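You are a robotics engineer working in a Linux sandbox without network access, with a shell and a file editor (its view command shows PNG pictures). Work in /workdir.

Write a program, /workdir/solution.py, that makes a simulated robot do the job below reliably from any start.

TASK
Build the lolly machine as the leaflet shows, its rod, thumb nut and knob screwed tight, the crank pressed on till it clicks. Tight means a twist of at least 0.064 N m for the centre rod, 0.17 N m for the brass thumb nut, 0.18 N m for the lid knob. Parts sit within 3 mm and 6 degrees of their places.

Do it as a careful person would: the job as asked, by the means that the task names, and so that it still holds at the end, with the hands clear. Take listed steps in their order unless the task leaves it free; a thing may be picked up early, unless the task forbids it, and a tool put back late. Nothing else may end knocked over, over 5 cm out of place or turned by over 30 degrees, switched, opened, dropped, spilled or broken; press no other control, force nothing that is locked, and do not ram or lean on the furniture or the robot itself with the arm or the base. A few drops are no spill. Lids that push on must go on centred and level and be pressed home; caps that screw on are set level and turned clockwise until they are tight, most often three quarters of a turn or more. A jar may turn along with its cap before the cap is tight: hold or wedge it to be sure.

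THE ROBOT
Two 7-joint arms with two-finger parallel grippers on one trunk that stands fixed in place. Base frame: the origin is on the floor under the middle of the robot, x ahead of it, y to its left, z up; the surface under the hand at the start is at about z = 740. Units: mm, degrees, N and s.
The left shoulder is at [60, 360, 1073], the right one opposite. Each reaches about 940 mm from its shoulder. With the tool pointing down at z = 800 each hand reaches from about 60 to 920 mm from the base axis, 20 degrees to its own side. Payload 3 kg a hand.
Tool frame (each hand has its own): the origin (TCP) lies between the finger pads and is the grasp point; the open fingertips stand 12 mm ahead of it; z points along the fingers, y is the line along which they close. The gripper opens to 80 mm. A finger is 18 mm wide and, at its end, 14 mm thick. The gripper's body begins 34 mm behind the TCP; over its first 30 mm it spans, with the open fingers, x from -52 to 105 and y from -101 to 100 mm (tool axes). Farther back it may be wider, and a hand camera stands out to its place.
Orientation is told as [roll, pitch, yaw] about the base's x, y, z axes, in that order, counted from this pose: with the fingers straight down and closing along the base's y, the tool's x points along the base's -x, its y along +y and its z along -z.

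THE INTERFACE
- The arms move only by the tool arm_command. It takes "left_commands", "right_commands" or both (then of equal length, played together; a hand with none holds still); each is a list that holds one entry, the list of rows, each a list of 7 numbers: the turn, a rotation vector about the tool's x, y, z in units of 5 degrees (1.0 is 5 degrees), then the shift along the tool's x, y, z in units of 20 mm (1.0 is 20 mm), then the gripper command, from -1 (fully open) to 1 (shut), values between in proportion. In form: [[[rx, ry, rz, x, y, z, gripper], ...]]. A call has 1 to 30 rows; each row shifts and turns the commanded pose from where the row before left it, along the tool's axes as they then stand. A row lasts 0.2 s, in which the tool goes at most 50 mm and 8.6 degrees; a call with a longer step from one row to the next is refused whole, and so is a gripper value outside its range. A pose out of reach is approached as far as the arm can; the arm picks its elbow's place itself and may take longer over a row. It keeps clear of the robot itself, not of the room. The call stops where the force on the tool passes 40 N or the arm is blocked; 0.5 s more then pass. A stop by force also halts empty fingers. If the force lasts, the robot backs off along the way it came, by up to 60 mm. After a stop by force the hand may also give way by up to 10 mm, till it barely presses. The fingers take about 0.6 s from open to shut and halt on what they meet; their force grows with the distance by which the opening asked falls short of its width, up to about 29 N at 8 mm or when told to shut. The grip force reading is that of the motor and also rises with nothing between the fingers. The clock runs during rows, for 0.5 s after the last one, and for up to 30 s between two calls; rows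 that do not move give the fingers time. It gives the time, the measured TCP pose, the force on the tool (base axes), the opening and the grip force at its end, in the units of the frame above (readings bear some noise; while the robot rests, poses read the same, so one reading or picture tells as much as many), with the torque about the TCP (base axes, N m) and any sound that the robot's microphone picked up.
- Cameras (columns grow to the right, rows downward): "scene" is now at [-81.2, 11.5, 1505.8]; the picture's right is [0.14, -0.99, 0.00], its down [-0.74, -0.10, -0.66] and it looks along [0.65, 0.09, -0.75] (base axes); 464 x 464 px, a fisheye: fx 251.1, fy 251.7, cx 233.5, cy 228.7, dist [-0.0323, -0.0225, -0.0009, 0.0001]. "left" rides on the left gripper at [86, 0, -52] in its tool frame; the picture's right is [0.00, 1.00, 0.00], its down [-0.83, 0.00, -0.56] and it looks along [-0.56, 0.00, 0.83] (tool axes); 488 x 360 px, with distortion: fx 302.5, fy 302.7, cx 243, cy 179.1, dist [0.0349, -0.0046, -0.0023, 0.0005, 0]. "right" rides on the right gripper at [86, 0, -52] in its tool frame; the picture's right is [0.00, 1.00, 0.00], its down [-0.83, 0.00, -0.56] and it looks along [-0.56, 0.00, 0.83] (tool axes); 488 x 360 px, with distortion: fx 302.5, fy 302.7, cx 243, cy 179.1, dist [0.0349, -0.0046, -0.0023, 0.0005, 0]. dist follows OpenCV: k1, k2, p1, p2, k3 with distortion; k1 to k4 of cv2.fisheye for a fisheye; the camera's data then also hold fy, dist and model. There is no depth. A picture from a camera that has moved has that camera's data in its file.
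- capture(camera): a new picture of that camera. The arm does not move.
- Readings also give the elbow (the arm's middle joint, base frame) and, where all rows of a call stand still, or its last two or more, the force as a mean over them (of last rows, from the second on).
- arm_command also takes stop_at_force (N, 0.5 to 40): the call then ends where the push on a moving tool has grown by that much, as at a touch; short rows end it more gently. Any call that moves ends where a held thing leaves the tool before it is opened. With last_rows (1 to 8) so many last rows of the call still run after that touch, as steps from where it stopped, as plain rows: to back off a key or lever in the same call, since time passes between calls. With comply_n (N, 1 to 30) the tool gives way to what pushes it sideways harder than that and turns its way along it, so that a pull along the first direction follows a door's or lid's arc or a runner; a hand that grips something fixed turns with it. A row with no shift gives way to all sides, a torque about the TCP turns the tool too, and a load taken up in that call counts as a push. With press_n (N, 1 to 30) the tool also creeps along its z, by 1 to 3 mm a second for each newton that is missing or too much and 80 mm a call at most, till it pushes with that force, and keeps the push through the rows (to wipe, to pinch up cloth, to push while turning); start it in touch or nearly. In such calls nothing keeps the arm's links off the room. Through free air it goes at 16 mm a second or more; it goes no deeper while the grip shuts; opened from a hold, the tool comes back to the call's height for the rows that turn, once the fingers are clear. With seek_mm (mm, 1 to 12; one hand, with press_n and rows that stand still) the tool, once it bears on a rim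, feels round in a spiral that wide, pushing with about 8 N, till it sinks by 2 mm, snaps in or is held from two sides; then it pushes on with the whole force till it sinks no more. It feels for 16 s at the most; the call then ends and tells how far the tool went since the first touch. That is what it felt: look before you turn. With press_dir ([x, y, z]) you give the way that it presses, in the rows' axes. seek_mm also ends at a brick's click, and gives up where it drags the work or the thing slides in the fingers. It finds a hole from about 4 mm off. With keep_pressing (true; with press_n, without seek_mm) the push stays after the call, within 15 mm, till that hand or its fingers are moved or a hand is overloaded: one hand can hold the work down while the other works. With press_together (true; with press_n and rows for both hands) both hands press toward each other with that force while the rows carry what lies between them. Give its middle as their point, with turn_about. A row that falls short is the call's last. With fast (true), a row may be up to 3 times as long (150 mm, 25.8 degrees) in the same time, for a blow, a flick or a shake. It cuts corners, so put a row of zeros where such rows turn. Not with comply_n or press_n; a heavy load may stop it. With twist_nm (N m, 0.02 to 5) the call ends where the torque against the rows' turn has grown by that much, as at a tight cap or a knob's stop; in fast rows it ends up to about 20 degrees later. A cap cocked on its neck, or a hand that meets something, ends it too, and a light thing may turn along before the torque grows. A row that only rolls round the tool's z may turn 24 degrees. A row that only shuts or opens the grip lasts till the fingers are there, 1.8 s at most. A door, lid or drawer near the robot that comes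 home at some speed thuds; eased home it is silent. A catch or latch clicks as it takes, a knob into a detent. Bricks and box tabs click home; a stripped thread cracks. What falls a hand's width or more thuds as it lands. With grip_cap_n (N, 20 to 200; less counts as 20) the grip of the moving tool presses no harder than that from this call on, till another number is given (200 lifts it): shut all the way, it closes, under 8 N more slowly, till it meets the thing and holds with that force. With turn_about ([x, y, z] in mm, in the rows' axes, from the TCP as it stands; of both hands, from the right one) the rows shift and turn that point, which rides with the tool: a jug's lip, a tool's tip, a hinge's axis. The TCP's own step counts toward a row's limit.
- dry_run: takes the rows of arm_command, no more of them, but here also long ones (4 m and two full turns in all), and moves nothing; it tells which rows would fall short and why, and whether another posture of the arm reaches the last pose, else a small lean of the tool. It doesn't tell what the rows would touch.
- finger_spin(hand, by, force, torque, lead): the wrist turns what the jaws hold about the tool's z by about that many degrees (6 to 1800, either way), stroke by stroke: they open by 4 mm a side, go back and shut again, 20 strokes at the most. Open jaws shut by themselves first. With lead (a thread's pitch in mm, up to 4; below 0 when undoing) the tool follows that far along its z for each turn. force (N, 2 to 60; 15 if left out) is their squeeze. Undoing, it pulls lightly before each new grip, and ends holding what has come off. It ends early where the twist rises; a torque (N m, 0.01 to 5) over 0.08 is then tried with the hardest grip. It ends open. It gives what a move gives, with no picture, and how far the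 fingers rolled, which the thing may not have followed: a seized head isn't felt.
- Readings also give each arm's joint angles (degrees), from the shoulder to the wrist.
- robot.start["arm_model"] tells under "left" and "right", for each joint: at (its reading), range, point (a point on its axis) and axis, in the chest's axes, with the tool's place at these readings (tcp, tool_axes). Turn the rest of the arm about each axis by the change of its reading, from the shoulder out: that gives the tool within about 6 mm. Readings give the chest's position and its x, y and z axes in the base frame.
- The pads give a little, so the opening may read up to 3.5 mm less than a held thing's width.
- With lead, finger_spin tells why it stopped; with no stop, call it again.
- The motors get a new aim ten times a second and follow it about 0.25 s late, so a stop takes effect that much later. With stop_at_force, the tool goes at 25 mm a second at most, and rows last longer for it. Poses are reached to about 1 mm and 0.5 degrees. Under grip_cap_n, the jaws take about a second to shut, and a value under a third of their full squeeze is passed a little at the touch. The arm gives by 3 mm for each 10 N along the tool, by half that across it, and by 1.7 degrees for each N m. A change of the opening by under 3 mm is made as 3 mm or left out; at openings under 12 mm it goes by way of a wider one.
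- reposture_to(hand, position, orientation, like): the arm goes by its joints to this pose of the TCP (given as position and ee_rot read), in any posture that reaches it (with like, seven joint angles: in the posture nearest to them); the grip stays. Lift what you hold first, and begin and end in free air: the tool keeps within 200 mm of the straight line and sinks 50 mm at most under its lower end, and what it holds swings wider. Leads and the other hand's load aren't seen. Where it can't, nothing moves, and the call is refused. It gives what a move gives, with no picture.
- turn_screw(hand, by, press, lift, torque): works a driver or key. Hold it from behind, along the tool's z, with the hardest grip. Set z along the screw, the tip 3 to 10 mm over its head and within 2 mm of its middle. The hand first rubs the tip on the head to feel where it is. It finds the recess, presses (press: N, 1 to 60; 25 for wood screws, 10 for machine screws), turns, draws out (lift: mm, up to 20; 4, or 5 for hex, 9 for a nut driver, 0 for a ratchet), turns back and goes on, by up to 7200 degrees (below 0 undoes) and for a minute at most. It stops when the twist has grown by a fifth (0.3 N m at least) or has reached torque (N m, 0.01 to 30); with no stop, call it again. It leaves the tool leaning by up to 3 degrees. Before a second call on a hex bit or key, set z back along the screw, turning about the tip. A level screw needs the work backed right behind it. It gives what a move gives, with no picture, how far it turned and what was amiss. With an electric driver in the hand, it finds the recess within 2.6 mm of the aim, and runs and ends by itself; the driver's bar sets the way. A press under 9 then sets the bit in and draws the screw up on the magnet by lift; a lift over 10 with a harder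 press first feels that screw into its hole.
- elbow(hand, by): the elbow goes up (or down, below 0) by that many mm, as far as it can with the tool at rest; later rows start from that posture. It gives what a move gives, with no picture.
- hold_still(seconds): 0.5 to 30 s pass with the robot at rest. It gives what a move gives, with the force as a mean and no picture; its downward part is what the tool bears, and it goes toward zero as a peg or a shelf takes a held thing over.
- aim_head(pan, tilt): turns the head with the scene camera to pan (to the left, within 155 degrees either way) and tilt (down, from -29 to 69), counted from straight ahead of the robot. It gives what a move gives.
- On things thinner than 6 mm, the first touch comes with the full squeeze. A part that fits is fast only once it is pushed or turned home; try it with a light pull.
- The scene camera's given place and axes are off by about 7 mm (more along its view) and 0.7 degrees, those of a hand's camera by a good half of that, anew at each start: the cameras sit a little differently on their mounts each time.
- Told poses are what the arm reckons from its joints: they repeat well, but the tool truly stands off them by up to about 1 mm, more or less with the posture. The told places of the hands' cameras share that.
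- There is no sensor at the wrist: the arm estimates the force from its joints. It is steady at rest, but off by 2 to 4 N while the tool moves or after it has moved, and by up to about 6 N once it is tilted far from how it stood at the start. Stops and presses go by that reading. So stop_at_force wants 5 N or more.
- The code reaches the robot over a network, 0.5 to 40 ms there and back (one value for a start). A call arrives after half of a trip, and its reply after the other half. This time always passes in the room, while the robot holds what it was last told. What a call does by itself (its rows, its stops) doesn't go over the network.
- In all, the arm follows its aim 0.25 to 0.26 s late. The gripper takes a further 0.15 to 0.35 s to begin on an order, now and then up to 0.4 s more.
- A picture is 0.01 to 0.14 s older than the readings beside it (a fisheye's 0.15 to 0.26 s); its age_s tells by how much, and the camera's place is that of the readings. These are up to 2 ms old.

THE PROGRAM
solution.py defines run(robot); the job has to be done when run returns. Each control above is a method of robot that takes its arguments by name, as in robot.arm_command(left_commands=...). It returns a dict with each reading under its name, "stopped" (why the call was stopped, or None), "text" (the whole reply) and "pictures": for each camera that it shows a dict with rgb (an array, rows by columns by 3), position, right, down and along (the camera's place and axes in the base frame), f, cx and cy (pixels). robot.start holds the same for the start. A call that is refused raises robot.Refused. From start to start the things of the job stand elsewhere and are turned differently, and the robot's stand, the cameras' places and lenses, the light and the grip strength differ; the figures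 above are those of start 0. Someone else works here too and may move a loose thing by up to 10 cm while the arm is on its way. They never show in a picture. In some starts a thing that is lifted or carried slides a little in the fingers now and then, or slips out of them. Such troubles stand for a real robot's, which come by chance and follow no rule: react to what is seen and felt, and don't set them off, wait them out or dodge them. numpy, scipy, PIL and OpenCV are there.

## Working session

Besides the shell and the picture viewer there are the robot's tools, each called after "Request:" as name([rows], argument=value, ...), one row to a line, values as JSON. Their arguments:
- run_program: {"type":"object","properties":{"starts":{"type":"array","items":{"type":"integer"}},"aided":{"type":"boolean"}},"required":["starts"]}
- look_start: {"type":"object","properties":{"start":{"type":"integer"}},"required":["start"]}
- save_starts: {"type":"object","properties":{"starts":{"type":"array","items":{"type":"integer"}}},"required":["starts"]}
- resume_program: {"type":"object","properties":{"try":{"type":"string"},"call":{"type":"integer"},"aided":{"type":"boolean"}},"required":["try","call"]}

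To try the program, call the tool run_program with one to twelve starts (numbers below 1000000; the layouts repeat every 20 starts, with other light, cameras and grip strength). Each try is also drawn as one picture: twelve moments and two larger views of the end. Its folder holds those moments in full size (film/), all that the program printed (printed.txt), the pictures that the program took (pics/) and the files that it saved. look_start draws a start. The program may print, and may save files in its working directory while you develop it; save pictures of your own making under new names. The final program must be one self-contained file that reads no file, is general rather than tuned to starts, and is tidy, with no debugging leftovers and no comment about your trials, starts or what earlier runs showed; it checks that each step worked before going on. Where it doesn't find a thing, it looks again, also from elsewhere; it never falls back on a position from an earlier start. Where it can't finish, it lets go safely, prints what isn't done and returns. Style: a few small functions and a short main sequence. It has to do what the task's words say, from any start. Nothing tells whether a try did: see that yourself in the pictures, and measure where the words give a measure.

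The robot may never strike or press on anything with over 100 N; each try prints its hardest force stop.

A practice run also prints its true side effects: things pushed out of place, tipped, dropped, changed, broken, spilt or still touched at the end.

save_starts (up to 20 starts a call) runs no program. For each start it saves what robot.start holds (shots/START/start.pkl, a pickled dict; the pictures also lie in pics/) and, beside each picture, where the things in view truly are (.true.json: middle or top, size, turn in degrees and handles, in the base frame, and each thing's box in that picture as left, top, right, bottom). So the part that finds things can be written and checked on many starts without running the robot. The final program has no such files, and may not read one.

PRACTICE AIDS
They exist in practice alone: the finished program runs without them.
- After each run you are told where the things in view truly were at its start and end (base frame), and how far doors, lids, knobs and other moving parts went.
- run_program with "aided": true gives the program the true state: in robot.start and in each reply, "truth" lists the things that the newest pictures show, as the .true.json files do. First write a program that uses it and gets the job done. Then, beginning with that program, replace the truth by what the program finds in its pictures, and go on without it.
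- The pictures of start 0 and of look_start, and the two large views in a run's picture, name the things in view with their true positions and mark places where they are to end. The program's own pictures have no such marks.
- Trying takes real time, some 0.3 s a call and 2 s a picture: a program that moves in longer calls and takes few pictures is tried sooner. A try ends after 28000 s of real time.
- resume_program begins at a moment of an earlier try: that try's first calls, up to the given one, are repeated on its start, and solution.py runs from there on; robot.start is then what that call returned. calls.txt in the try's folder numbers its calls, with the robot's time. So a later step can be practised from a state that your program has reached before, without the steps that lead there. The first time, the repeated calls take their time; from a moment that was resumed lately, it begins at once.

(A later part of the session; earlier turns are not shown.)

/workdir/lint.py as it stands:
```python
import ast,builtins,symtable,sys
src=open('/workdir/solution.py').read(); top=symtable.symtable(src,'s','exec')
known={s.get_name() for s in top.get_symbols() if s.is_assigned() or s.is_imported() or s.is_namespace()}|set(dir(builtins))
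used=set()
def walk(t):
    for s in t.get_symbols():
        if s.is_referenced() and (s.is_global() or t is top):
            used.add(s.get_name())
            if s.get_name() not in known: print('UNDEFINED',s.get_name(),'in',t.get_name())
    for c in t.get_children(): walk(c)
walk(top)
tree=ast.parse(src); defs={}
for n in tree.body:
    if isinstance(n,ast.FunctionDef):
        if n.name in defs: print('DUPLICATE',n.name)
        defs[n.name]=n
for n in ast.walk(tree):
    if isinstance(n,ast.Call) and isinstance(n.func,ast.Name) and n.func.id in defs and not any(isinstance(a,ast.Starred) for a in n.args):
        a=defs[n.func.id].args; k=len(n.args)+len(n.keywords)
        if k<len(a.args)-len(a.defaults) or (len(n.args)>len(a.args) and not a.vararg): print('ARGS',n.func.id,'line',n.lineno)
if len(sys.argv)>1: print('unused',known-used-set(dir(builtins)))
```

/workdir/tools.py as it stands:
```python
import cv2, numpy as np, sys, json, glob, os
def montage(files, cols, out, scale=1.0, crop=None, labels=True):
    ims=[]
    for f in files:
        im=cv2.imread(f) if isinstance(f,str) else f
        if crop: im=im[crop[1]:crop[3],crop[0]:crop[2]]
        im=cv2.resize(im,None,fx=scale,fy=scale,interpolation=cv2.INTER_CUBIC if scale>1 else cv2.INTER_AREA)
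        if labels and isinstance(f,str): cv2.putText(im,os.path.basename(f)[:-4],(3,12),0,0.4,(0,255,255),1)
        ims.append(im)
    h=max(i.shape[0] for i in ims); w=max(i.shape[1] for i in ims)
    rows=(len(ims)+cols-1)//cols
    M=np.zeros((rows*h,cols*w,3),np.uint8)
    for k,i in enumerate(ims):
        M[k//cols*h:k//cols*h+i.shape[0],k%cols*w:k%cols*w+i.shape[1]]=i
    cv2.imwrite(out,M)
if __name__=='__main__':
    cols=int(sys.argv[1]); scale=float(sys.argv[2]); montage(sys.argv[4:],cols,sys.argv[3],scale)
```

```bash
cd /workdir && cat src/e_*.py src/f_*.py src/g_*.py
```

```text
# ---------------------------------------------------------------- arm geometry

def hand_spheres(opening):
    """The gripper's bulk as (x, y, z, radius) in the tool frame."""
    y = opening / 2
    half = [(0, y + 7, 3, 10), (0, y + 15, -12, 11), (0, y + 19, -28, 12), (0, 16, -58, 23), (0, 48, -58, 23),
            (0, 80, -58, 23), (0, 25, -85, 32), (0, 72, -82, 31), (0, 62, -135, 34)]
    middle = [(-36, 0, -66, 25), (95, 0, -68, 21), (62, 0, -84, 18), (0, 0, -140, 48), (0, 0, -205, 55)]
    return np.array(half + [(a, -b, c, r) for a, b, c, r in half] + middle, float)


def hand_corners(opening):
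    """The points of the gripper and wrist that would meet the table first, in the tool frame."""
    quarter = np.array([(9, opening / 2 + 12, 12), (20, 104, -35), (32, 104, -100), (70, 90, -205)])
    return np.array([(-54, y, -47) for y in (-20, 20)] + [(98, y, -50) for y in (-16, 16)]
                    + [corner * (x, y, 1) for corner in quarter for x in (-1, 1) for y in (-1, 1)])


class Arm:
    """The kinematics of one arm; its methods take many postures or poses at once."""

    def __init__(self, side, start):
        model, chest = start['arm_model'][side], np.array(start['chest position'])
        self.at, self.range = np.array(model['at']), np.array(model['range'])
        self.pivots, self.axes = np.array(model['point']) + chest, unit(np.array(model['axis']))
        self.tool = shift(*(model['tcp'] + chest))
        self.tool[:3, :3] = np.transpose(model['tool_axes'])
        self.outward = np.sign(self.pivots[0, 1])

    def links(self, joints):
        """How each link has moved from the model's posture."""
        steps = np.tile(np.eye(4), (len(joints), 7, 1, 1))
        turns = ((joints - self.at)[..., None] * self.axes).reshape(-1, 3)
        steps[..., :3, :3] = Rotation.from_rotvec(turns, degrees=True).as_matrix().reshape(-1, 7, 3, 3)
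        steps[..., :3, 3] = self.pivots - np.einsum('nkij,kj->nki', steps[..., :3, :3], self.pivots)
        return np.stack(list(itertools.accumulate(np.moveaxis(steps, 1, 0), np.matmul)), 1)

    def postures(self, poses, near=None):
        """Joint angles for tool poses, elbow up or near a posture, and the degrees left to the joints' limits."""
        poses = np.array(poses)
        joints = np.zeros((len(poses), 7)) + ([0, 20, 0, 115, 0, 45, 0] if near is None else near)
        if near is None:
            wrist = poses[:, :3, 3] - 205 * poses[:, :3, 2] - self.pivots[0]
            bearing = np.degrees(np.arctan2(wrist[:, 1], wrist[:, 0]))
            yaw = np.degrees(np.arctan2(-poses[:, 0, 1], poses[:, 1, 1]))
            joints[:, 0], joints[:, 6] = -self.outward * bearing, self.outward * (yaw - bearing)
        for _ in range(14):
            links = self.links(joints)
            tool = links[:, -1] @ self.tool
            miss = np.c_[(poses - tool)[:, :3, 3] / 300,
                         Rotation.from_matrix(poses[:, :3, :3] @ tool[:, :3, :3].transpose(0, 2, 1)).as_rotvec()]
            axes = np.einsum('nkij,kj->nki', links[..., :3, :3], self.axes)
            pivots = np.einsum('nkij,kj->nki', links[..., :3, :3], self.pivots) + links[..., :3, 3]
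            slopes = np.concatenate([np.cross(axes, tool[:, None, :3, 3] - pivots) / 300, axes], -1)
            eased = slopes * np.array([1, 1, 0.15, 1, 1, 1, 1])[:, None]
            step = eased @ np.linalg.solve(slopes.transpose(0, 2, 1) @ eased + 0.002 * np.eye(6), miss[..., None])
            joints += np.degrees(step[..., 0]) / np.maximum(2 * abs(step).max(1), 1)
        if near is None:
            joints = self.range.mean(1) + wrap(joints - self.range.mean(1))
        slack = np.minimum(joints - self.range[:, 0], self.range[:, 1] - joints).min(1)
        return joints, np.where(abs(miss).max(1) < 0.005, np.minimum(slack, joints[:, 3] - 35), -99)

    def spheres(self, joints, opening, load=()):
        """The bulk of forearm, hand and load as (x, y, z, radius) in the base frame."""
        elbow, wrist, inward = self.pivots[3], self.pivots[5], -self.outward * self.axes[5]
        forearm = np.array([(*(wrist + along * (elbow - wrist) + aside * inward), radius) for along, aside, radius in
                            [(0, 0, 62), (0, 70, 58), (0.3, 55, 62), (0.6, 0, 100), (1, 0, 120)]])
        links = self.links(joints)
        groups = [(links[:, -1] @ self.tool, np.array([*hand_spheres(opening), *load])), (links[:, 4], forearm)]
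        return np.concatenate([moved_spheres(poses, local) for poses, local in groups], 1)


def moved_spheres(poses, spheres):
    centres = np.einsum('nij,kj->nki', poses[:, :3, :3], spheres[:, :3]) + poses[:, None, :3, 3]
    return np.concatenate([centres, np.broadcast_to(spheres[:, 3:], (*centres.shape[:2], 1))], -1)


# ---------------------------------------------------------------- moving a hand

class Trouble(Exception):
    """A step did not go as it should."""


class Slip(Trouble):
    """A part has left the fingers."""

    def __init__(self, name, pose):
        super().__init__(f'the {name} slipped out of the fingers')
        self.name, self.pose = name, pose


class Hand(Arm):
    """One arm with its gripper and camera, and its latest readings."""

    def __init__(self, robot, side):
        super().__init__(side, robot.start)
        self.robot, self.side = robot, side
        self.read(robot.start)
        self.opening, self.load, self.held, self.origin = 80, None, None, None
        picture = robot.start['pictures'][side]
        camera = shift(*picture['position'])
        camera[:3, :3] = Rotation.from_matrix(np.transpose([picture[k] for k in ('right', 'down', 'along')])).as_matrix()
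        self.mount = inv(self.pose) @ camera

    def read(self, reply):
        position, angles, self.joints, self.force, self.torque, self.width = (
            np.array(reply[f'{self.side}_{key}'], float)
            for key in ('position', 'ee_rot', 'joint angles', 'contact_force', 'wrist_torque', 'width'))
        self.pose = shift(*position) @ turn(z=angles[2]) @ turn(y=angles[1]) @ turn(x=angles[0]) @ DOWN
        self.text, self.stopped = reply['text'], reply['stopped']

    def call(self, control, **arguments):
        try:
            self.read(getattr(self.robot, control)(**arguments))
        except self.robot.Refused as refusal:
            raise Trouble(f'the robot refused a move: {refusal}') from refusal
        if self.load and (self.width < 1 or 'left the tool' in self.text):
            name, self.load = self.load, None
            raise Slip(name, self.pose @ self.held)

    def play(self, steps, **options):
        """Plays steps (three shifts and three turns each, in the tool's axes) until the robot stops them."""
        rows = [[*map(float, (*step[3:] / 5, *step[:3] / 20, 1 - self.opening / 40))] for step in steps]
        for first in range(0, len(rows), 30):
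            self.call('arm_command', **{f'{self.side}_commands': [rows[first:first + 30]]}, **options)
            if self.stopped:
                break
        return self.stopped

    def move(self, *poses, speed=240.0, **options):
        """Goes through the poses, easing in and out, at up to `speed` mm a second. Tells why it stopped, if it did."""
        path = [self.pose, *poses]
        legs = np.linalg.norm([as_six(inv(a) @ b).reshape(2, 3) for a, b in itertools.pairwise(path)], axis=2)
        marks = np.r_[0, np.cumsum((legs / (speed / 5, min(speed / 12, 8.3))).max(1) + 1e-4)]
        count = np.arange(1, int(marks[-1] + min(marks[-1], speed / 100) + 1) + 1)
        pace = np.minimum(np.minimum(count, count[::-1]), 1 + speed / 100)
        stations = between(path, marks, np.r_[0, np.cumsum(pace)] * marks[-1] / pace.sum())
        return self.play([as_six(inv(a) @ b) for a, b in itertools.pairwise(stations)], **options)

    def stay(self, rows=2, **options):
        return self.play(np.zeros((rows, 6)), **options)

    def reach(self, *poses, speed=240.0):
        """Goes through free air."""
        if self.move(*poses, speed=speed) or np.linalg.norm(as_six(inv(self.pose) @ poses[-1])) > 8:
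            raise Trouble(f'the {self.side} hand was held up: {self.stopped or "out of reach"}')

    def settle(self, pose, speed=100.0):
        """Goes through free air and takes out what is left of the error."""
        for _ in range(4):
            self.reach(pose, speed=speed)
            if np.linalg.norm(as_six(inv(self.pose) @ pose)) < 0.4:
                break

    def grip(self, opening):
        self.opening = opening
        self.stay(1)

    def load_spheres(self):
        if not self.load:
            return []
        return [(*point, 4) for point in carry(self.held, SHAPES[self.load].spread_points)]

    def bulk(self):
        return self.spheres(self.joints[None], self.width, self.load_spheres())[0]

    def fingers(self):
        return [turn(z=angle) @ shift(y=self.width / 2) for angle in (0, 180)]

    def look(self):
        self.stay(1)
        picture = self.robot.capture(camera=self.side)['pictures'][self.side]
        return View(picture, self.pose @ self.mount, [(FINGER, self.pose @ finger) for finger in self.fingers()])

    def route(self, goal, height):
        """Poses and postures on the way up to a height, across, and down to the goal; None if out of reach."""
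        rise, fall = (np.linspace(pose, shift(z=max(height - pose[2, 3], 0)) @ pose, 5) for pose in (self.pose, goal))
        rising, rise_slack = self.postures(rise, self.joints)
        falling, fall_slack = self.postures(fall, self.postures([goal])[0][0])
        crossing = np.linspace(rising[-1], falling[-1], 26)[1:-1]
        cross = self.links(crossing)[:, -1] @ self.tool
        cross[:, 2, 3] = np.linspace(rise[-1, 2, 3], fall[-1, 2, 3], 26)[1:-1]
        if min(*rise_slack[1:], *fall_slack) < -5:
            return None
        return np.concatenate([rise[1:], cross, fall[::-1]]), np.concatenate([rising[1:], crossing, falling[::-1]])


# ---------------------------------------------------------------- the bench

def prisms(name, pose):
    """The room that a thing takes, as upright prisms: (pose of the top, half sizes, rounding)."""
    if name in BOXES:
        return [(pose @ shift(x, y, top), (a, b), 0) for x, y, a, b, top in BOXES[name]]
    points, middle = carry(pose, SHAPES[name].points), carry(pose, SHAPES[name].middle)[:2]
    return [(shift(*middle, points[:, 2].max()), (0, 0), np.linalg.norm(points[:, :2] - middle, axis=1).max())]


def gap_to(spheres, obstacles):
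    """The least gap of each set of spheres to the prisms."""
    gap = np.full(len(spheres), 999.0)
    for pose, half, rounding in obstacles:
        local = carry(inv(pose), spheres[..., :3])
        aside = np.maximum(np.linalg.norm(np.maximum(abs(local[..., :2]) - half, 0), axis=-1) - rounding, 0)
        gap = np.minimum(gap, (np.hypot(aside, np.maximum(local[..., 2], 0)) - spheres[..., 3]).min(1))
    return gap


def gap_between(spheres, others):
    """The least gap of each set of spheres to one other set."""
    distance = np.linalg.norm(spheres[:, :, None, :3] - others[:, :3], axis=-1)
    return (distance - spheres[:, :, None, 3] - others[:, 3]).min((1, 2))


class Bench:
    """What is known of the things on the table, and the two hands that work among them."""

    def __init__(self, robot):
        self.hands = [Hand(robot, side) for side in ('left', 'right')]
        self.places, self.built, self.area = {}, [], None
        self.loose = {'crank', *THREADS}

    def other(self, hand):
        return self.hands[hand is self.hands[0]]

    def machine(self):
        body = self.places['body']
        return {'body': body, **{name: body @ SEATS[name] for name in self.built}}

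    def things(self, ignore=()):
        things = {**self.places, **(self.machine() if 'body' in self.places else {})}
        return {name: pose for name, pose in things.items() if name not in ignore}

    def shapes(self, ignore=()):
        return [(SHAPES[name], pose) for name, pose in self.things(ignore).items()]

    def obstacles(self, ignore=()):
        bases = [(shift(*hand.pivots[0]), (0, 0), 110) for hand in self.hands]
        return bases + [prism for name, pose in self.things(ignore).items() for prism in prisms(name, pose)]

    def rate(self, hand, poses, opening, ignore=()):
        """How much room, in mm or degrees, the arm has at each tool pose and on its way down to it."""
        poses = np.array(poses)
        joints, slack = hand.postures(poses)
        slack = np.minimum(slack, hand.postures(shift(z=130) @ poses, joints)[1])
        room = np.minimum(slack, gap_to(hand.spheres(joints, opening), self.obstacles(ignore)))
        return np.minimum(room, 12 + abs(joints[:, 5]))

    def way(self, hand, goal):
        """The poses on a hand's way to a goal, across at the lowest height that clears everything; None if none does."""
        options, other = [(4, None)], self.other(hand).bulk()
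        for height in np.arange(max(min(hand.pose[2, 3], goal[2, 3]), TABLE + 140), TABLE + 520, 30):
            route = hand.route(goal, height)
            if route:
                spheres = hand.spheres(route[1][3:-4], hand.width, hand.load_spheres())
                apart = gap_between(spheres, other)
                apart = apart.min() + max(26 - max(min(apart[[0, -1]]), 10), 0)
                options.append((min(gap_to(spheres, self.obstacles()).min(), apart, 25), route[0]))
                if options[-1][0] == 25:
                    break
        if options[-1][0] < 25: debug('tight travel', hand.side, None, None, max(option[0] for option in options))
        return max(options, key=lambda option: option[0])[1]

    def travel(self, hand, goal, opening=None):
        """Takes a hand to a pose; the jaws move on the way down."""
        poses = self.way(hand, goal)
        if poses is None:
            raise Trouble(f'the {hand.side} hand finds no clear way')
        hand.reach(*poses[:-4], speed=80 if hand.load == 'body' else 240)
        hand.opening = hand.opening if opening is None else opening
        hand.reach(goal, speed=140)

    def park(self, hand):
        rest = tool(330, 600 * hand.outward, TABLE + 300, 20 * hand.outward)
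        if np.linalg.norm(hand.pose - rest) > 20:
            self.travel(hand, rest)

    def look_at(self, point, distance, yaws=range(0, 360, 30), tilt=0):
        """A picture of a point, from as near to the given distance as a free hand has room for."""
        options = []
        for hand, extra in itertools.product([hand for hand in self.hands if not hand.load], (0, 40, 80, 160)):
            back = shift(*-carry(hand.mount, (0, 0, distance + extra)))
            poses = [tool(*point, yaw, tilt) @ back for yaw in yaws]
            for pose, room in zip(poses, self.rate(hand, poses, 80)):
                way = np.linalg.norm(as_six(inv(hand.pose) @ pose))
                options.append((min(room, 22) - extra / 20 - way / 200, hand, pose))
        for _, hand, pose in sorted([option for option in options if option[0] > -10], key=lambda option: -option[0]):
            self.park(self.other(hand))
            if self.way(hand, pose) is not None:
                self.travel(hand, pose, 80)
                return hand.look()
        raise Trouble('no camera can be brought to look there')

    def free(self, name, poses):
        """The gap that a thing would have to the others at each pose; below 0 where it would leave the area in use."""
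        spheres = moved_spheres(poses, np.pad(SHAPES[name].spread_points, ((0, 0), (0, 1))))
        outside = (spheres[..., :2] @ self.area[:, :2].T + self.area[:, 2]).max((1, 2))
        return np.where(outside > 5, -1, gap_to(spheres, self.obstacles([name])))


# ---------------------------------------------------------------- finding things
```

```bash
cd /workdir && cat src/h_*.py src/i_*.py src/j_*.py; cat dev/m1.py dev/h.py; cat build.sh ev lr
```

```text
def resting(name, lean):
    """The pose of a thing that lies on the floor of its frame, turned by `lean`, with its middle over the origin."""
    shape = SHAPES[name]
    return shift(*-carry(lean, shape.middle)[:2], -carry(lean, shape.hull)[:, 2].min()) @ lean


def upright(name):
    return resting(name, turn(x={'chute': 16, 'crank': 14, 'coin': 20}.get(name, 0)))


@functools.cache
def leans_of(name):
    """The ways in which a part can come to rest, from upright to the farthest from it."""
    shape, leans = SHAPES[name], {}
    around = shape.hull - shape.scatter(3000).mean(0)
    for up in -ConvexHull(shape.hull).equations[:, :3]:
        heights = -(unit(up + 0.02 * grid(*[(0, -1, 1)] * 3)[:, :3, 3]) @ around.T).min(1)
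        roll = np.degrees(np.arcsin(up[0])) if name in KEYED else 0
        pitch = np.degrees(np.arctan2(up[1], up[2]) if name in KEYED else np.arccos(np.clip(up[2], -1, 1)))
        if heights.min() > heights[0] - 0.03 and (up[2] > -0.01 or name not in REVERSIBLE):
            lean = resting(name, turn(y=-roll) @ turn(x=pitch))
            if all(lean[2, :3] @ other[2, :3] < 0.985 for other in leans.values()):
                leans[abs(roll) > 12, abs(pitch - 16), roll] = lean
    return [upright(name)] + [leans[key] for key in sorted(leans)[1:]]


def has_heading(name, pose):
    return name in KEYED or abs(pose[2, 2]) < 0.99


def centre(name, pose):
    return carry(pose, SHAPES[name].middle)


@functools.cache
def colour_probes(name, up):
    """Points on the top of a thing that lies with the given side up, and as many just around it."""
    shape, up = SHAPES[name], unit(np.array(up))
    count, margin = int(30 + shape.radius / 2), min(0.3 * shape.radius, 40)
    top = shape.scatter(8 * count, up)
    around = top + margin * unit(np.cross(np.random.default_rng(1).normal(size=top.shape), up))
    outward = ((around - top) * (top - shape.middle)).sum(1) > 0
    apart = np.linalg.norm(np.cross(around[:, None] - top, up), axis=2).min(1) * outward
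    return np.r_[top[:count], around[np.argsort(-apart)[:count]]]


def colour_maps(bench, views, name):
    others = bench.shapes([name, *{'holder': SLOTS, 'body': bench.built}.get(name, ())])
    return [(view, view.colours_without(others, name != 'leaflet')) for view in views]


def colour_counts(maps, name, poses):
    """For poses with the same side up: how many probes show the thing's colour and how many don't, on it and around it."""
    probes = colour_probes(name, tuple(poses[0, 2, :3].round(1)))
    points = probes @ poses[:, :3, :3].transpose(0, 2, 1) + poses[:, None, :3, 3]
    own, other = np.zeros((2, len(poses), 2))
    for view, colours in maps:
        column, row = np.moveaxis(np.clip(view.project(points) + 0.5, 0, view.size - 1).astype(int), -1, 0)
        seen = colours[row, column].reshape(len(poses), 2, -1)
        own += (seen == COLOURS[name]).sum(2)
        other += 0.7 * (seen == BARE).sum(2) + 0.3 * ((seen != UNSEEN) & (seen != COLOURS[name])).sum(2)
    return own, other


def colour_match(maps, name, poses):
    own, other = colour_counts(maps, name, poses)
    return own[:, 0] / (own + other + 5)[:, 0] - (own[:, 1] + 3) / (own + other + 3)[:, 1]


def likely_poses(maps, name, leans):
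    """Rough poses on the table, all unlike each other, where a thing's colour and size fit best."""
    shape, kernel = SHAPES[name], np.ones((7, 7))
    step = min(shape.radius / 4, 20)
    cells = np.stack(np.meshgrid(np.arange(150, 1100, step), span(700, step), TABLE + centre(name, leans[0])[2]), -1)[:, :, 0]
    votes = np.zeros(cells.shape[:2])
    for view, colours in maps:
        seen = cv2.remap(colours, view.project(cells).astype(np.float32), None, cv2.INTER_NEAREST, borderValue=UNSEEN)
        votes += cv2.dilate(1.0 * (seen == COLOURS[name]), kernel) - cv2.erode(1.0 * (seen == BARE), kernel)
    cells = cells[votes > (-1 if name == 'leaflet' else 0)]
    if not len(cells):
        return []
    spots = np.tile(shift(z=TABLE), (len(cells), 1, 1))
    spots[:, :2, 3] = cells[:, :2]
    yaws = span(40, 20) - 90 if name == 'leaflet' else range(0, 360, 20)
    groups = [spots @ turn(z=yaw) @ lean for lean in leans for yaw in (yaws if has_heading(name, lean) else [0])]
    match, found = np.concatenate([colour_match(maps, name, group) for group in groups]), []
    poses = np.concatenate(groups)[np.argsort(-match)[:(match > max(0.1, match.max() - 0.25)).sum()]]
    probes = np.c_[shape.middle + shape.radius * np.eye(3), np.ones(3)].T
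    while len(poses) and len(found) < 4 * len(groups) ** 0.5:
        found.append(poses[0])
        poses = poses[np.linalg.norm((poses - poses[0]) @ probes, axis=1).max(1) > 0.3 * shape.radius]
    return found


def snap_to_edges(views, name, pose, scale):
    """The best (match, pose) among poses on the table around a rough one."""
    about, reach = shift(*centre(name, pose)), scale * min(SHAPES[name].radius / 4, 20)
    yaws = scale * span(10, 5) if has_heading(name, pose) else [0]
    trials = about @ grid(*[span(reach, reach / 3)] * 2, [0], [0], [0], yaws) @ inv(about) @ pose
    blurs = [max(1.5, reach / 4 * view.focal[0] / np.linalg.norm((view.camera - about)[:3, 3])) for view in views]
    match = share([view.edge_match(SHAPES[name], pose, trials, blur) for view, blur in zip(views, blurs)])
    return match.max(), trials[match.argmax()]


def locate(bench, views, name, leans):
    """The best (score, pose) of a thing on the table; a score over 1 leaves no doubt."""
    maps = colour_maps(bench, views, name)
    rough = [snap_to_edges(views, name, pose, 1) for pose in likely_poses(maps, name, leans)]
    rough.sort(key=lambda entry: -entry[0] - colour_match(maps, name, entry[1][None])[0])
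    found = [(0, None)]
    for _, pose in rough[:4 + len(leans)]:
        for scale in 1, 1 / 3:
            pose = snap_to_edges(views, name, pose, scale)[1]
        spread = (3, 3, 0.1, 0, 0, 4 * has_heading(name, pose))
        pose, edges = fit(views, SHAPES[name], pose, spread, (4, 3, 2, 2), shift(*centre(name, pose)))
        found.append((edges + colour_match(maps, name, pose[None])[0], pose))
    return max(found, key=lambda entry: entry[0])


def gone(bench, view):
    """The things that the picture should show and doesn't."""
    names = []
    for name, pose in bench.places.items():
        if name != 'leaflet' and not in_holder(bench, name) and view.inside(view.project(centre(name, pose))):
            own, other = (count[0, 0] for count in colour_counts(colour_maps(bench, [view], name), name, pose[None]))
            if other > 14 + 2 * own:
                names.append(name)
    return names


def survey(bench, hand):
    """Pictures of the hand's half of the table."""
    bench.park(bench.other(hand))
    views = []
    for x, y in (400, 400), (400, 130), (620, 130), (720, 265), (620, 400):
        bench.travel(hand, tool(x, y * hand.outward, TABLE + 340, tilt=15 * (x < 700)), 80)
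        views.append(hand.look())
    return views


def shift_mount(hand, views, change):
    hand.mount = hand.mount @ change
    for view in views:
        view.camera = view.camera @ change


def centre_camera(hand, views):
    """Finds roughly where a camera truly sits, from where it sees the finger pads."""
    trials, told = grid(span(10, 0.8), span(10, 0.8), span(18, 2)), inv(hand.mount)
    match = share([view.seen_from(np.eye(4)).edge_match(pad_edges(hand.width), told, trials @ told) for view in views])
    shift_mount(hand, views, inv(trials[match.argmax()]))


def calibrate(bench, views):
    """Fits both cameras' mounts and the places of the bold parts to all the survey pictures at once."""
    names = [name for name in bench.places if COLOURS[name] not in (GREY, WOOD) and name not in SLOTS or name == 'plate']
    parts = [(h, n, view) for h, hand in enumerate(bench.hands) for view in views[hand] for n, name in enumerate(names)
             if view.inside(view.project(bench.places[name][:3, 3]), 10)]
    pads = [(h, view.seen_from(hand.mount), pad_edges(hand.width)) for h, hand in enumerate(bench.hands) for view in views[hand]]

    def place(values, n):
        x, y, yaw = values[18 + 3 * n:21 + 3 * n]
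        return bench.places[names[n]] @ shift(x, y) @ turn(z=yaw)

    def scene(values):
        undo, places = [inv(nudge(six)) for six in values[:12].reshape(2, 6)], [place(values, n) for n in range(len(names))]
        return [(view, SHAPES[names[n]], undo[h] @ inv(view.camera) @ shift(*values[12 + 3 * h:15 + 3 * h]) @ places[n])
                for h, n, view in parts] + [(view, wire, undo[h] @ inv(view.camera)) for h, view, wire in pads]

    values, _ = adjust(scene, [2, 2, 2, 0.4, 0.4, 0.4] * 2 + [0.3] * 6 + [3, 3, 1] * len(names), (6, 4, 3, 2, 2))
    debug('calibrated', '', None, None, values[:18])
    bench.places.update({name: place(values, n) for n, name in enumerate(names)})
    for hand, six in zip(bench.hands, values[:12].reshape(2, 6)):
        shift_mount(hand, views[hand], nudge(six))


def note(bench, name, pose):
    """Records where a thing is; what stands in the holder goes with it."""
    if name == 'holder':
        for part, slot in SLOTS.items():
            if 'holder' not in bench.places or in_holder(bench, part):
                bench.places[part] = pose @ slot
    bench.places[name] = pose


def in_holder(bench, name):
    return name in SLOTS and name in bench.places and np.allclose(bench.places[name], bench.places['holder'] @ SLOTS[name], atol=5)


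def spot(bench, name, point, leans):
    """Looks for a thing around a point from above, and makes sure of it from close by; tells whether it is there."""
    views = [bench.look_at((*point[:2], TABLE), 380, tilt=20)]
    score, pose = locate(bench, views, name, leans)
    debug('search', name, views[0], [(name, pose)] * (pose is not None), score)
    if score > 0.55:
        distance = min(130 + 2 * SHAPES[name].radius, 340)
        views += [bench.look_at(centre(name, pose), distance, span(60, 30) + side, 5) for side in (-75, 75)]
        score, pose = locate(bench, views, name, leans)
        for view in views[1:]: debug('closer', name, view, [(name, pose)] * (pose is not None), score)
    if score > 0.85:
        note(bench, name, pose)
    return score > 0.85


def search(bench, name, near, leans):
    """Finds a thing on the table, looking first near a point and then all over."""
    points = np.array([(x, y) for x in (380, 560, 740) for y in (-420, -140, 140, 420)])
    for point in [near, *points[np.hypot(*(points - near[:2]).T).argsort()]]:
        with contextlib.suppress(Trouble):
            if spot(bench, name, point, leans):
                return
    raise Trouble(f'the {name} is nowhere to be seen')


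def search_holder(bench, name):
    """Finds the holder again and tells whether a part stands in it."""
    search(bench, 'holder', bench.places['holder'][:3, 3], [upright('holder')])
    slot = bench.places['holder'] @ SLOTS[name]
    views = [bench.look_at(centre(name, slot), 260, span(60, 30) + side) for side in (-75, 75)]
    pose, edges = refit(views, SHAPES[name], slot, (2, 2, 0.5, 2, 2, 2), slot, grid(span(4, 1), span(4, 1)))
    for view in views: debug('slot', name, view, [(name, pose)], as_six(inv(slot) @ pose), edges)
    if edges > 0.36:
        bench.places[name] = slot
    return edges > 0.36


def find_things(bench):
    views = {hand: survey(bench, hand) for hand in bench.hands[::-1]}
    for hand in views:
        centre_camera(hand, views[hand])
    doubts = {}
    for names in (('leaflet', 'body', 'rotor', 'guard', 'seat', 'plate', 'knob'),
                  ('holder', 'bowl', 'lid', 'globe', 'dish', 'chute', 'crank', 'nut')):
        for name in names:
            score, pose = locate(bench, sum(views.values(), []), name, [upright(name)])
            debug('found', name, None, [(name, pose)], score)
            if score > 0.55:
                note(bench, name, pose)
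            if score < 1:
                doubts[name] = centre(name, pose) if score else np.array([560, 0, TABLE])
        calibrate(bench, views)
    for name, near in doubts.items():
        search(bench, name, near, [upright(name)])
    corners = np.concatenate([carry(pose, shape.hull)[:, :2] for shape, pose in bench.shapes()])
    bench.area = ConvexHull(corners).equations


# ---------------------------------------------------------------- planning

Plan = collections.namedtuple('Plan', 'take put hand grip place goal')


def turns_of(name):
    """The turns about its own upright that leave a part looking the same."""
    return np.array([turn(z=yaw) for yaw in range(0, 360, 360 if name in KEYED else 15)])


def brace_poses():
    """Tool poses in the body's frame with the shut fingertips just behind it, opposite the crank shaft."""
    poses = []
    for roll, (yaw, tilt) in itertools.product(span(50, 12.5), [(-90, -12), (-90, -25), (-90, -38), (90, 50)]):
        pose = turn(y=roll) @ tool(yaw=yaw, tilt=tilt)
        poses.append(shift(0, 42, 76) @ pose @ shift(-8.7 * np.sign(tilt), 0, -12))
    return np.array(poses)


def plan_brace(bench, hand, pressing):
    """The room and the pose for the other hand to back the body while `hand` is at the pose `pressing`."""
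    other, poses = bench.other(hand), bench.places['body'] @ brace_poses()
    apart = gap_between(other.spheres(other.postures(poses)[0], 0), hand.spheres(hand.postures([pressing])[0], 40)[0])
    room = np.minimum(bench.rate(other, poses, 0, bench.machine()), apart)
    return room.max(), poses[room.argmax()]


def opening_for(grip):
    return min(grip.width + 12, 80)


def rate_taking(bench, hand, name, grip, places):
    return bench.rate(hand, places @ grip.pose, opening_for(grip), [name, 'holder' if in_holder(bench, name) else name])


def plan_carry(bench, name, grips, goals, braced=False):
    """The roomiest way to take a part and hold it at one of the goals."""
    options, place = [], bench.places[name]
    places = place[None] if has_heading(name, place) else place @ turns_of(name)
    near = 'body' in bench.places and np.linalg.norm((goals[0] - bench.places['body'])[:2, 3]) < 100
    for hand, grip in itertools.product(bench.hands, grips):
        take = rate_taking(bench, hand, name, grip, places)
        put = bench.rate(hand, goals @ grip.pose, opening_for(grip), [name, *(bench.machine() if near else ())])
        if braced:
            put = np.minimum(put, plan_brace(bench, hand, goals[0] @ grip.pose)[0])
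        options.append(Plan(take.max(), put.max(), hand, grip, places[take.argmax()], goals[put.argmax()]))
    return max(options, key=lambda plan: min(max(plan.take, -8) + 12, plan.put) + 0.01 * (plan.put + plan.take))


def plan_fitting(bench, name):
    turns = grid([0], [0], [0], [0], [0], (0, -8, 8, -16, 16)) if name == 'dish' else turns_of(name)
    goals = bench.places['body'] @ SEATS[name] @ turns
    plan = plan_carry(bench, name, GRIPS[name][:1], goals, name == 'crank')
    if len(GRIPS[name]) > 1 and (plan.take < 12 or plan.put < 25):
        plan = plan_carry(bench, name, GRIPS[name], goals, name == 'crank')
    return plan


def pinches(name, poses):
    """Grips whose pads meet opposite faces of a part, with the hand clear of the table at each of the part's poses."""
    points, up, grips = SHAPES[name].scatter(2500), poses[0][2, :3], []
    axes = np.eye(3) if name in KEYED else [unit(np.cross(up + (0, 1e-4, 0), UP))]
    for axis, sign, tilt in itertools.product([axis for axis in axes if abs(axis @ up) < 0.5], (1, -1), range(-40, 66, 5)):
        frame = np.eye(4)
        frame[:3, :3] = Rotation.align_vectors([sign * axis, up], np.eye(3)[1:], [1e4, 1])[0].as_matrix()
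        frame = frame @ tool(tilt=tilt)
        local = carry(inv(frame), points)
        spots = local[:400] + np.random.default_rng(0).uniform(-7, 7, (400, 3))
        spots[:, 1], corners = local[:, 1].mean(), hand_corners(min(np.ptp(local[:, 1]) + 12, 80))
        heights = [carry(pose @ frame, spots[:, None] + corners)[..., 2].min(1) for pose in poses]
        spots = spots[np.min(heights, 0) > TABLE + 2]
        x, y, z = abs(local[:, 0] - spots[:, :1]), local[:, 1], local[:, 2] - spots[:, 2:]
        swept, pad = (x < 11) & (z < 14), (x < 7) & (abs(z - 2) < 7)
        high, low = np.where(swept, y, -99).max(1), np.where(swept, y, 99).min(1)
        touch = np.minimum((pad & (y > high[:, None] - 0.6)).sum(1), (pad & (y < low[:, None] + 0.6)).sum(1))
        touch = touch * (high - low < 72) * (z.min(1) > -33)
        if touch.max(initial=0) > 4:
            k = touch.argmax()
            grips.append((touch[k], Grip(frame @ shift(spots[k, 0], (high + low)[k] / 2, spots[k, 2]), (high - low)[k])))
    return [grip for touch, grip in grips if touch > 0.6 * max(touch for touch, _ in grips)]


def free_places(bench, name, lean):
    """Poses for a part on roomy spots of the table, from which it can be taken up to be fitted."""
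    spots = grid(np.arange(400, 700, 25), span(425, 25), [TABLE + 1.5])
    away = [np.linalg.norm((spots - bench.places[thing])[:, :2, 3], axis=1) for thing in ('body', name)]
    merit = np.minimum(bench.free(name, spots @ lean), 50) + np.minimum(away[0], 220) / 4 - away[1] / 20
    yaws = grid([0], [0], [0], [0], [0], range(0, 360, 30))
    spots = (spots[np.argsort(-merit)[:12:2], None] @ yaws).reshape(-1, 4, 4)
    room = np.max([rate_taking(bench, hand, name, grip, spots @ upright(name))
                   for hand, grip in itertools.product(bench.hands, GRIPS[name])], 0)
    return spots[room > min(room.max() - 5, 15)] @ lean


def plan_setting(bench, name):
    """A way to put a part on a free spot with one hand: upright, or else lying so that it can be righted next."""
    place, leans = bench.places[name], leans_of(name)
    present = np.argmax([lean[2, :3] @ place[2, :3] for lean in leans])
    for lean, short in itertools.product(leans[:max(present, 1) if name in KEYED else 1], (0, 12, 22)):
        lean = resting(name, lean @ turn(*short * unit(np.cross(place[2, :3], lean[2, :3]))))
        grips = pinches(name, [place, shift(z=TABLE + 1.5) @ lean])
        plan = grips and plan_carry(bench, name, grips, free_places(bench, name, lean))
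        if plan and min(plan.take, plan.put) > 0:
            return plan
    return None


def rehearse(bench, site, enough):
    """How cramped the steps would be with the machine at a site; it stops counting at `enough`."""
    trial, lack = copy.copy(bench), 0
    trial.places, trial.built = {**bench.places, 'body': site}, []
    if site is not bench.places['body']:
        lack = 25 + max(15 - min(plan_carry(bench, 'body', GRIPS['body'], site[None])[:2]), 0) ** 2
    for name in SEATS:
        plan = plan_fitting(trial, name)
        lack += max(20 - plan.put, 0) ** 2 + np.clip(6 - plan.take, 0, 8) ** 2
        if lack > enough:
            break
        trial.built.append(name)
        del trial.places[name]
    return lack


def choose_site(bench):
    """Where to build: where the body stands, if the arms can work there, or else on a free spot close by."""
    body = bench.places['body']
    sites = grid(np.arange(440, 700, 15), span(240, 15), [TABLE], [0], [0], np.arange(-210, 31, 15))
    gaps = bench.free('body', sites)
    sites, gaps = sites[gaps > 8], gaps[gaps > 8]
    fronts = [sites @ SEATS[name] @ GRIPS[name][0].pose for name in ('dish', 'crank')]
    rooms = [gap_to(moved_spheres(poses, hand_spheres(54)), bench.obstacles(['body', 'dish'])) for poses in fronts]
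    yaws = np.array([yaw_of(site) for site in sites])
    way = np.linalg.norm((sites - body)[:, :2, 3], axis=1) / 40
    cost = way - np.minimum(gaps, 20) / 2 - np.minimum(np.min(rooms, 0), 22) + abs(abs(wrap(yaws + 90)) - 45) / 10
    best = rehearse(bench, body, np.inf), body
    for _ in range(40):
        if best[0] < 35 or not np.isfinite(cost).any():
            break
        k = cost.argmin()
        best = min(best, (rehearse(bench, sites[k], best[0]), sites[k]), key=lambda entry: entry[0])
        cost[(np.linalg.norm((sites - sites[k])[:, :2, 3], axis=1) < 40) & (yaws == yaws[k])] = np.inf
    debug('site', '', None, None, body[:2, 3], yaw_of(body), best[1][:2, 3], yaw_of(best[1]), best[0])
    return best[1]


# ---------------------------------------------------------------- handling parts

def run(robot):
    bench=begin(robot,STATE)
    try:
        if not STATE or 'survey' in STATE: persist(bench,place_body,'body'); tell(bench,'body'); save(bench,'body')
        for name in SEATS:
            if name not in bench.built: persist(bench,install,name); tell(bench,'body',name); save(bench,name)
        for h in bench.hands: bench.park(h)
        say('DONE')
    except Exception as t:
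        import traceback
        say('FAILED',t if isinstance(t,(Trouble,Stuck)) else traceback.format_exc()); save(bench,'trouble')
        for h in bench.hands: snap(h)
        bench.hands[0].robot.capture(camera='scene'); tell(bench,[n for n in SEATS if n not in bench.built][0])
    robot.aim_head(pan=120,tilt=-20)
STATE=None
import pickle,time,os,glob
np.set_printoptions(suppress=True,precision=2,linewidth=200)
NAMES={'lolly machine body':'body','catch dish':'dish','chute plate':'chute','coin mechanism':'coin','crank handle':'crank','centre rod':'rod','feed bowl':'bowl','portion rotor':'rotor','rotor guard':'guard','globe seat':'seat','clear globe':'globe','globe top plate':'plate','brass thumb nut':'nut','domed lid':'lid','lid knob':'knob','timber parts holder':'holder','lolly machine leaflet':'leaflet'}
DEV=dict(n=0,calls=0,clock=0,truth={},log=open('log.txt','a',buffering=1))
def fmt(v): return str(round(float(v),2)) if isinstance(v,(float,np.floating)) else str(v)
def say(*a): print('[%d %.0fs]'%(DEV['calls'],DEV['clock']),*map(fmt,a),file=DEV['log'])
def debug(what,name,view,items,*info):
    tag=''
    if view is not None:
        DEV['n']+=1; tag='d%03d'%DEV['n']; os.makedirs('dbg',exist_ok=True)
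        pickle.dump(dict(pic=dict(rgb=view.rgb,f=view.focal[0],fy=view.focal[1],cx=view.centre[0],cy=view.centre[1],dist=view.dist),camera=view.camera,items=items,what=what,
            blockers=[('finger' if s is FINGER else ([k for k in SHAPES if SHAPES[k] is s]+['body'])[0],p) for s,p in view.blockers],truth=dict(DEV['truth'])),open('dbg/'+tag+'.pkl','wb'))
    say(what,name,tag,*info)
    if what=='TROUBLE':
        DEV['spy'].capture(camera='scene'); DEV['troubles']=DEV.get('troubles',0)+1
        for n in SHAPES:
            if ' '+n in name and n in DEV['truth']: t=DEV['truth'][n]; say('NOW',n,t['centre'],t['yaw'],t['tilt'],'@',t['call'])
        if DEV['troubles']>6: raise Stuck('dev limit')
class Spy:
    def __init__(s,robot): s.r=robot; s.start=robot.start; s.Refused=robot.Refused
    def __getattr__(s,k):
        def f(**a):
            rep=getattr(s.r,k)(**a); DEV['calls']+=1; DEV['clock']=rep.get('clock',DEV['clock'])
            for t in rep.get('truth') or []: DEV['truth'][NAMES.get(t['name'])]={**t,'call':DEV['calls']}
            extra=[l for l in rep['text'].split('\n') if not l.startswith(('left_','right_','chest','head','clock','left joints','right joints'))]
            if extra and k!='capture': say('   >',k,' | '.join(extra).replace('the force on the tool changed by as much as was asked; the commanded pose now lies on the row\'s line, as far along as the tool got','TOUCH'))
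            return rep
        return f
def true_pose(t):
    n=NAMES[t['name']]; c=t['centre']; b=shift(*c)@turn(z=t['yaw'])
    if n=='body': return on_table(*c[:2],t['yaw'])@shift(0,27)
    if n=='chute': return shift(*c[:2],751.7)@turn(z=t['yaw'])@turn(x=16)@shift(0,9,-14)
    if n=='coin': return shift(*c[:2],770.5)@turn(z=t['yaw'])@turn(x=t['tilt']-90)@shift(0,10,-23)
    if n=='crank': return b@turn(x=14)@shift(0,11,0)
    if n=='rod': return shift(*c[:2],746)
    return on_table(*c[:2],t['yaw'])
def tell(bench,*names):
    for n in names:
        t=DEV['truth'].get(n)
        if t: say('TRUTH',n,carry(inv(bench.places['body']),t['centre']),'yaw',wrap(t['yaw']-yaw_of(bench.places['body'])),'tilt',t['tilt'],np.array(t['foot_top_z'])-740,'@',t['call'])
def begin(robot,state=None):
    robot=DEV['spy']=Spy(robot)
    if state:
        S=pickle.load(open(glob.glob('/workdir/runs/'+state.replace('#',os.getcwd().split('start')[-1]))[0],'rb')); robot.start={**S['start'],**{k:v for k,v in robot.start.items() if k not in('pictures','arm_model')}}; DEV['start']=S['start']
        bench=Bench(robot); bench.__dict__.update(S['bench']); DEV['calls']=S['calls']
        for h,d in zip(bench.hands,S['hands']): h.__dict__.update(d)
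        return bench
    DEV['start']=robot.start; bench=Bench(robot)
    find_things(bench); save(bench,'survey')
    k=int(os.getcwd().split('start')[-1])%20
    for n,t in pickle.load(open('/workdir/tmp/layouts.pkl','rb'))[k].items():
        e=as_six(inv(true_pose(t))@bench.places[n])
        if np.linalg.norm(e[:3])>2.5 or n in KEYED and abs(e[5])>3: say('SURVEY OFF',n,e)
    return bench
def save(bench,tag):
    bench.hands[0].call('hold_still',seconds=0.5)
    pickle.dump(dict(start=DEV['start'],bench={k:v for k,v in bench.__dict__.items() if k!='hands'},calls=DEV['calls'],hands=[{k:h.__dict__[k] for k in('mount','opening','load','held','origin')} for h in bench.hands]),open(tag+'.pkl','wb'))
    say('SAVED',tag)
def snap(hand,what='snap',items=()):
    debug(what,'',hand.look(),list(items))

#!/bin/bash
# build.sh dev/eN.py : dev build with harness
cd /workdir; cat src/[a-y]_*.py dev/h.py "$@" > solution.py; python3 -m py_compile solution.py
python3 lint.py
#!/bin/bash
# events of all starts of a run
for d in /workdir/runs/$1*; do echo "== $(basename $d)"; grep -E "TROUBLE|NOW|SLID|FAILED|DONE|not ready|heard: (thud|crack)|out of reach|Error|passe|blocked${2:+|$2}" $d/log.txt | cut -c1-${3:-170}; tail -1 $d/log.txt | grep TRUTH | cut -c1-150; done
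#!/bin/bash
# lr run from to [width]: log lines of a call range
awk -v a=$2 -v b=$3 '{n=substr($1,2)+0; if ($1 ~ /^\[[0-9]+$/) c=n; if (c>=a && c<=b) print}' $(ls -d /workdir/runs/$1* | tail -1)/log.txt | grep -v -e SAVED -e ' found ' | cut -c1-${4:-150}
```

```bash
cd /workdir && cp -r src old/src_036 && cat ed.py && cat off.py && grep -n "SAVED" runs/036_start110/log.txt && ./lr 036_start110 484 530 170 | head -60
```

```text
def sub(p,a,b):
    import glob
    p=glob.glob('/workdir/src/%s_*.py'%p)[0] if len(p)==1 else p
    s=open(p).read(); assert s.count(a)==1,(p,s.count(a),a); open(p,'w').write(s.replace(a,b))
def redef(p,name,new):
    import glob,re
    p=glob.glob('/workdir/src/%s_*.py'%p)[0] if len(p)==1 else p
    s=open(p).read(); m=re.search(r'^( *)(def|class) %s[(:].*?\n(?=\n+( {0,4})\S|\n*\Z)'%name,s,re.S|re.M); assert m,name
    ind=len(m.group(1)); lines=s[m.start():].split('\n'); k=1
    while k<len(lines) and (not lines[k].strip() or len(lines[k])-len(lines[k].lstrip())>ind): k+=1
    while not lines[k-1].strip(): k-=1
    open(p,'w').write(s[:m.start()]+new.strip('\n')+'\n'+'\n'.join(lines[k:]))
import glob,pickle,time,sys,types
exec(''.join(open(f).read() for f in sorted(glob.glob('/workdir/src/[a-y]_*.py'))))
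np.set_printoptions(suppress=True,linewidth=200,precision=1)
from tools import montage
import dimfit as _d
true_pose,survey_data,NAMES=_d.true_pose,_d.survey,_d.NAMES
LAY=pickle.load(open('/workdir/tmp/layouts.pkl','rb'))
def debug(*a): pass
def mkbench(k):
    r=types.SimpleNamespace(start=pickle.load(open('/workdir/shots/%d/start.pkl'%k,'rb')))
    b=Bench(r); b.places={n:true_pose(t) for n,t in LAY[k].items()}; return b
17:[127 186s] SAVED dish
107:[389 518s] SAVED chute
122:[434 562s] SAVED coin
147:[484 623s] SAVED crank
194:[608 788s] SAVED trouble
[484 623s] plan rod  left 8.25 46.66 0
[488 629s] measure rod d083 [ 1.98 -0.54  0.   -0.04 -1.23  0.  ] 0.71 0.71 []
[491 632s] measure rod d084 [ 0.82  0.08 -0.02  0.05 -0.35 -0.  ] 0.69 0.66 []
[494 635s] gripped rod  7.6 7.5 [-0.1 -0.3  1.6]
[496 636s] load rod d085 [ 0.08  0.11  0.01 -0.19 -0.   -0.06] 0.61 0.58 7.6 
[501 646s] load rod d086 [ 0.   -0.4   0.07  0.1  -0.24  0.  ] 0.68 0.69 7.6 
[501 646s] machine  d087 [-0.05 -0.21  0.17] 0.66
[502 647s] fed rod  [-0.19  0.01 20.13] [-0.4  0.4 -0.5] 0
[505 648s] load rod d088 [-0.   -0.03 -0.08  0.04 -0.08  0.  ] 0.68 0.68 7.6 
[505 648s] machine  d089 [-0.04  0.02  0.08] 0.65
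[514 656s]    > arm_command stopped in row 5 (left hand): TOUCH
[514 656s] fed rod  [-0.12 -0.34 12.25] [ 0.3 -0.3  1.2] 0
[517 657s] load rod d090 [ 0.    0.03  0.01 -0.06  0.    0.  ] 0.63 0.64 7.6 
[517 657s] machine  d091 [ 0.26 -0.   -0.16] 0.63
[526 664s]    > arm_command stopped in row 3 (left hand): TOUCH
[526 664s] fed rod  [-0.13 -0.02 12.16] [0.1 1.2 0.2] 0
```

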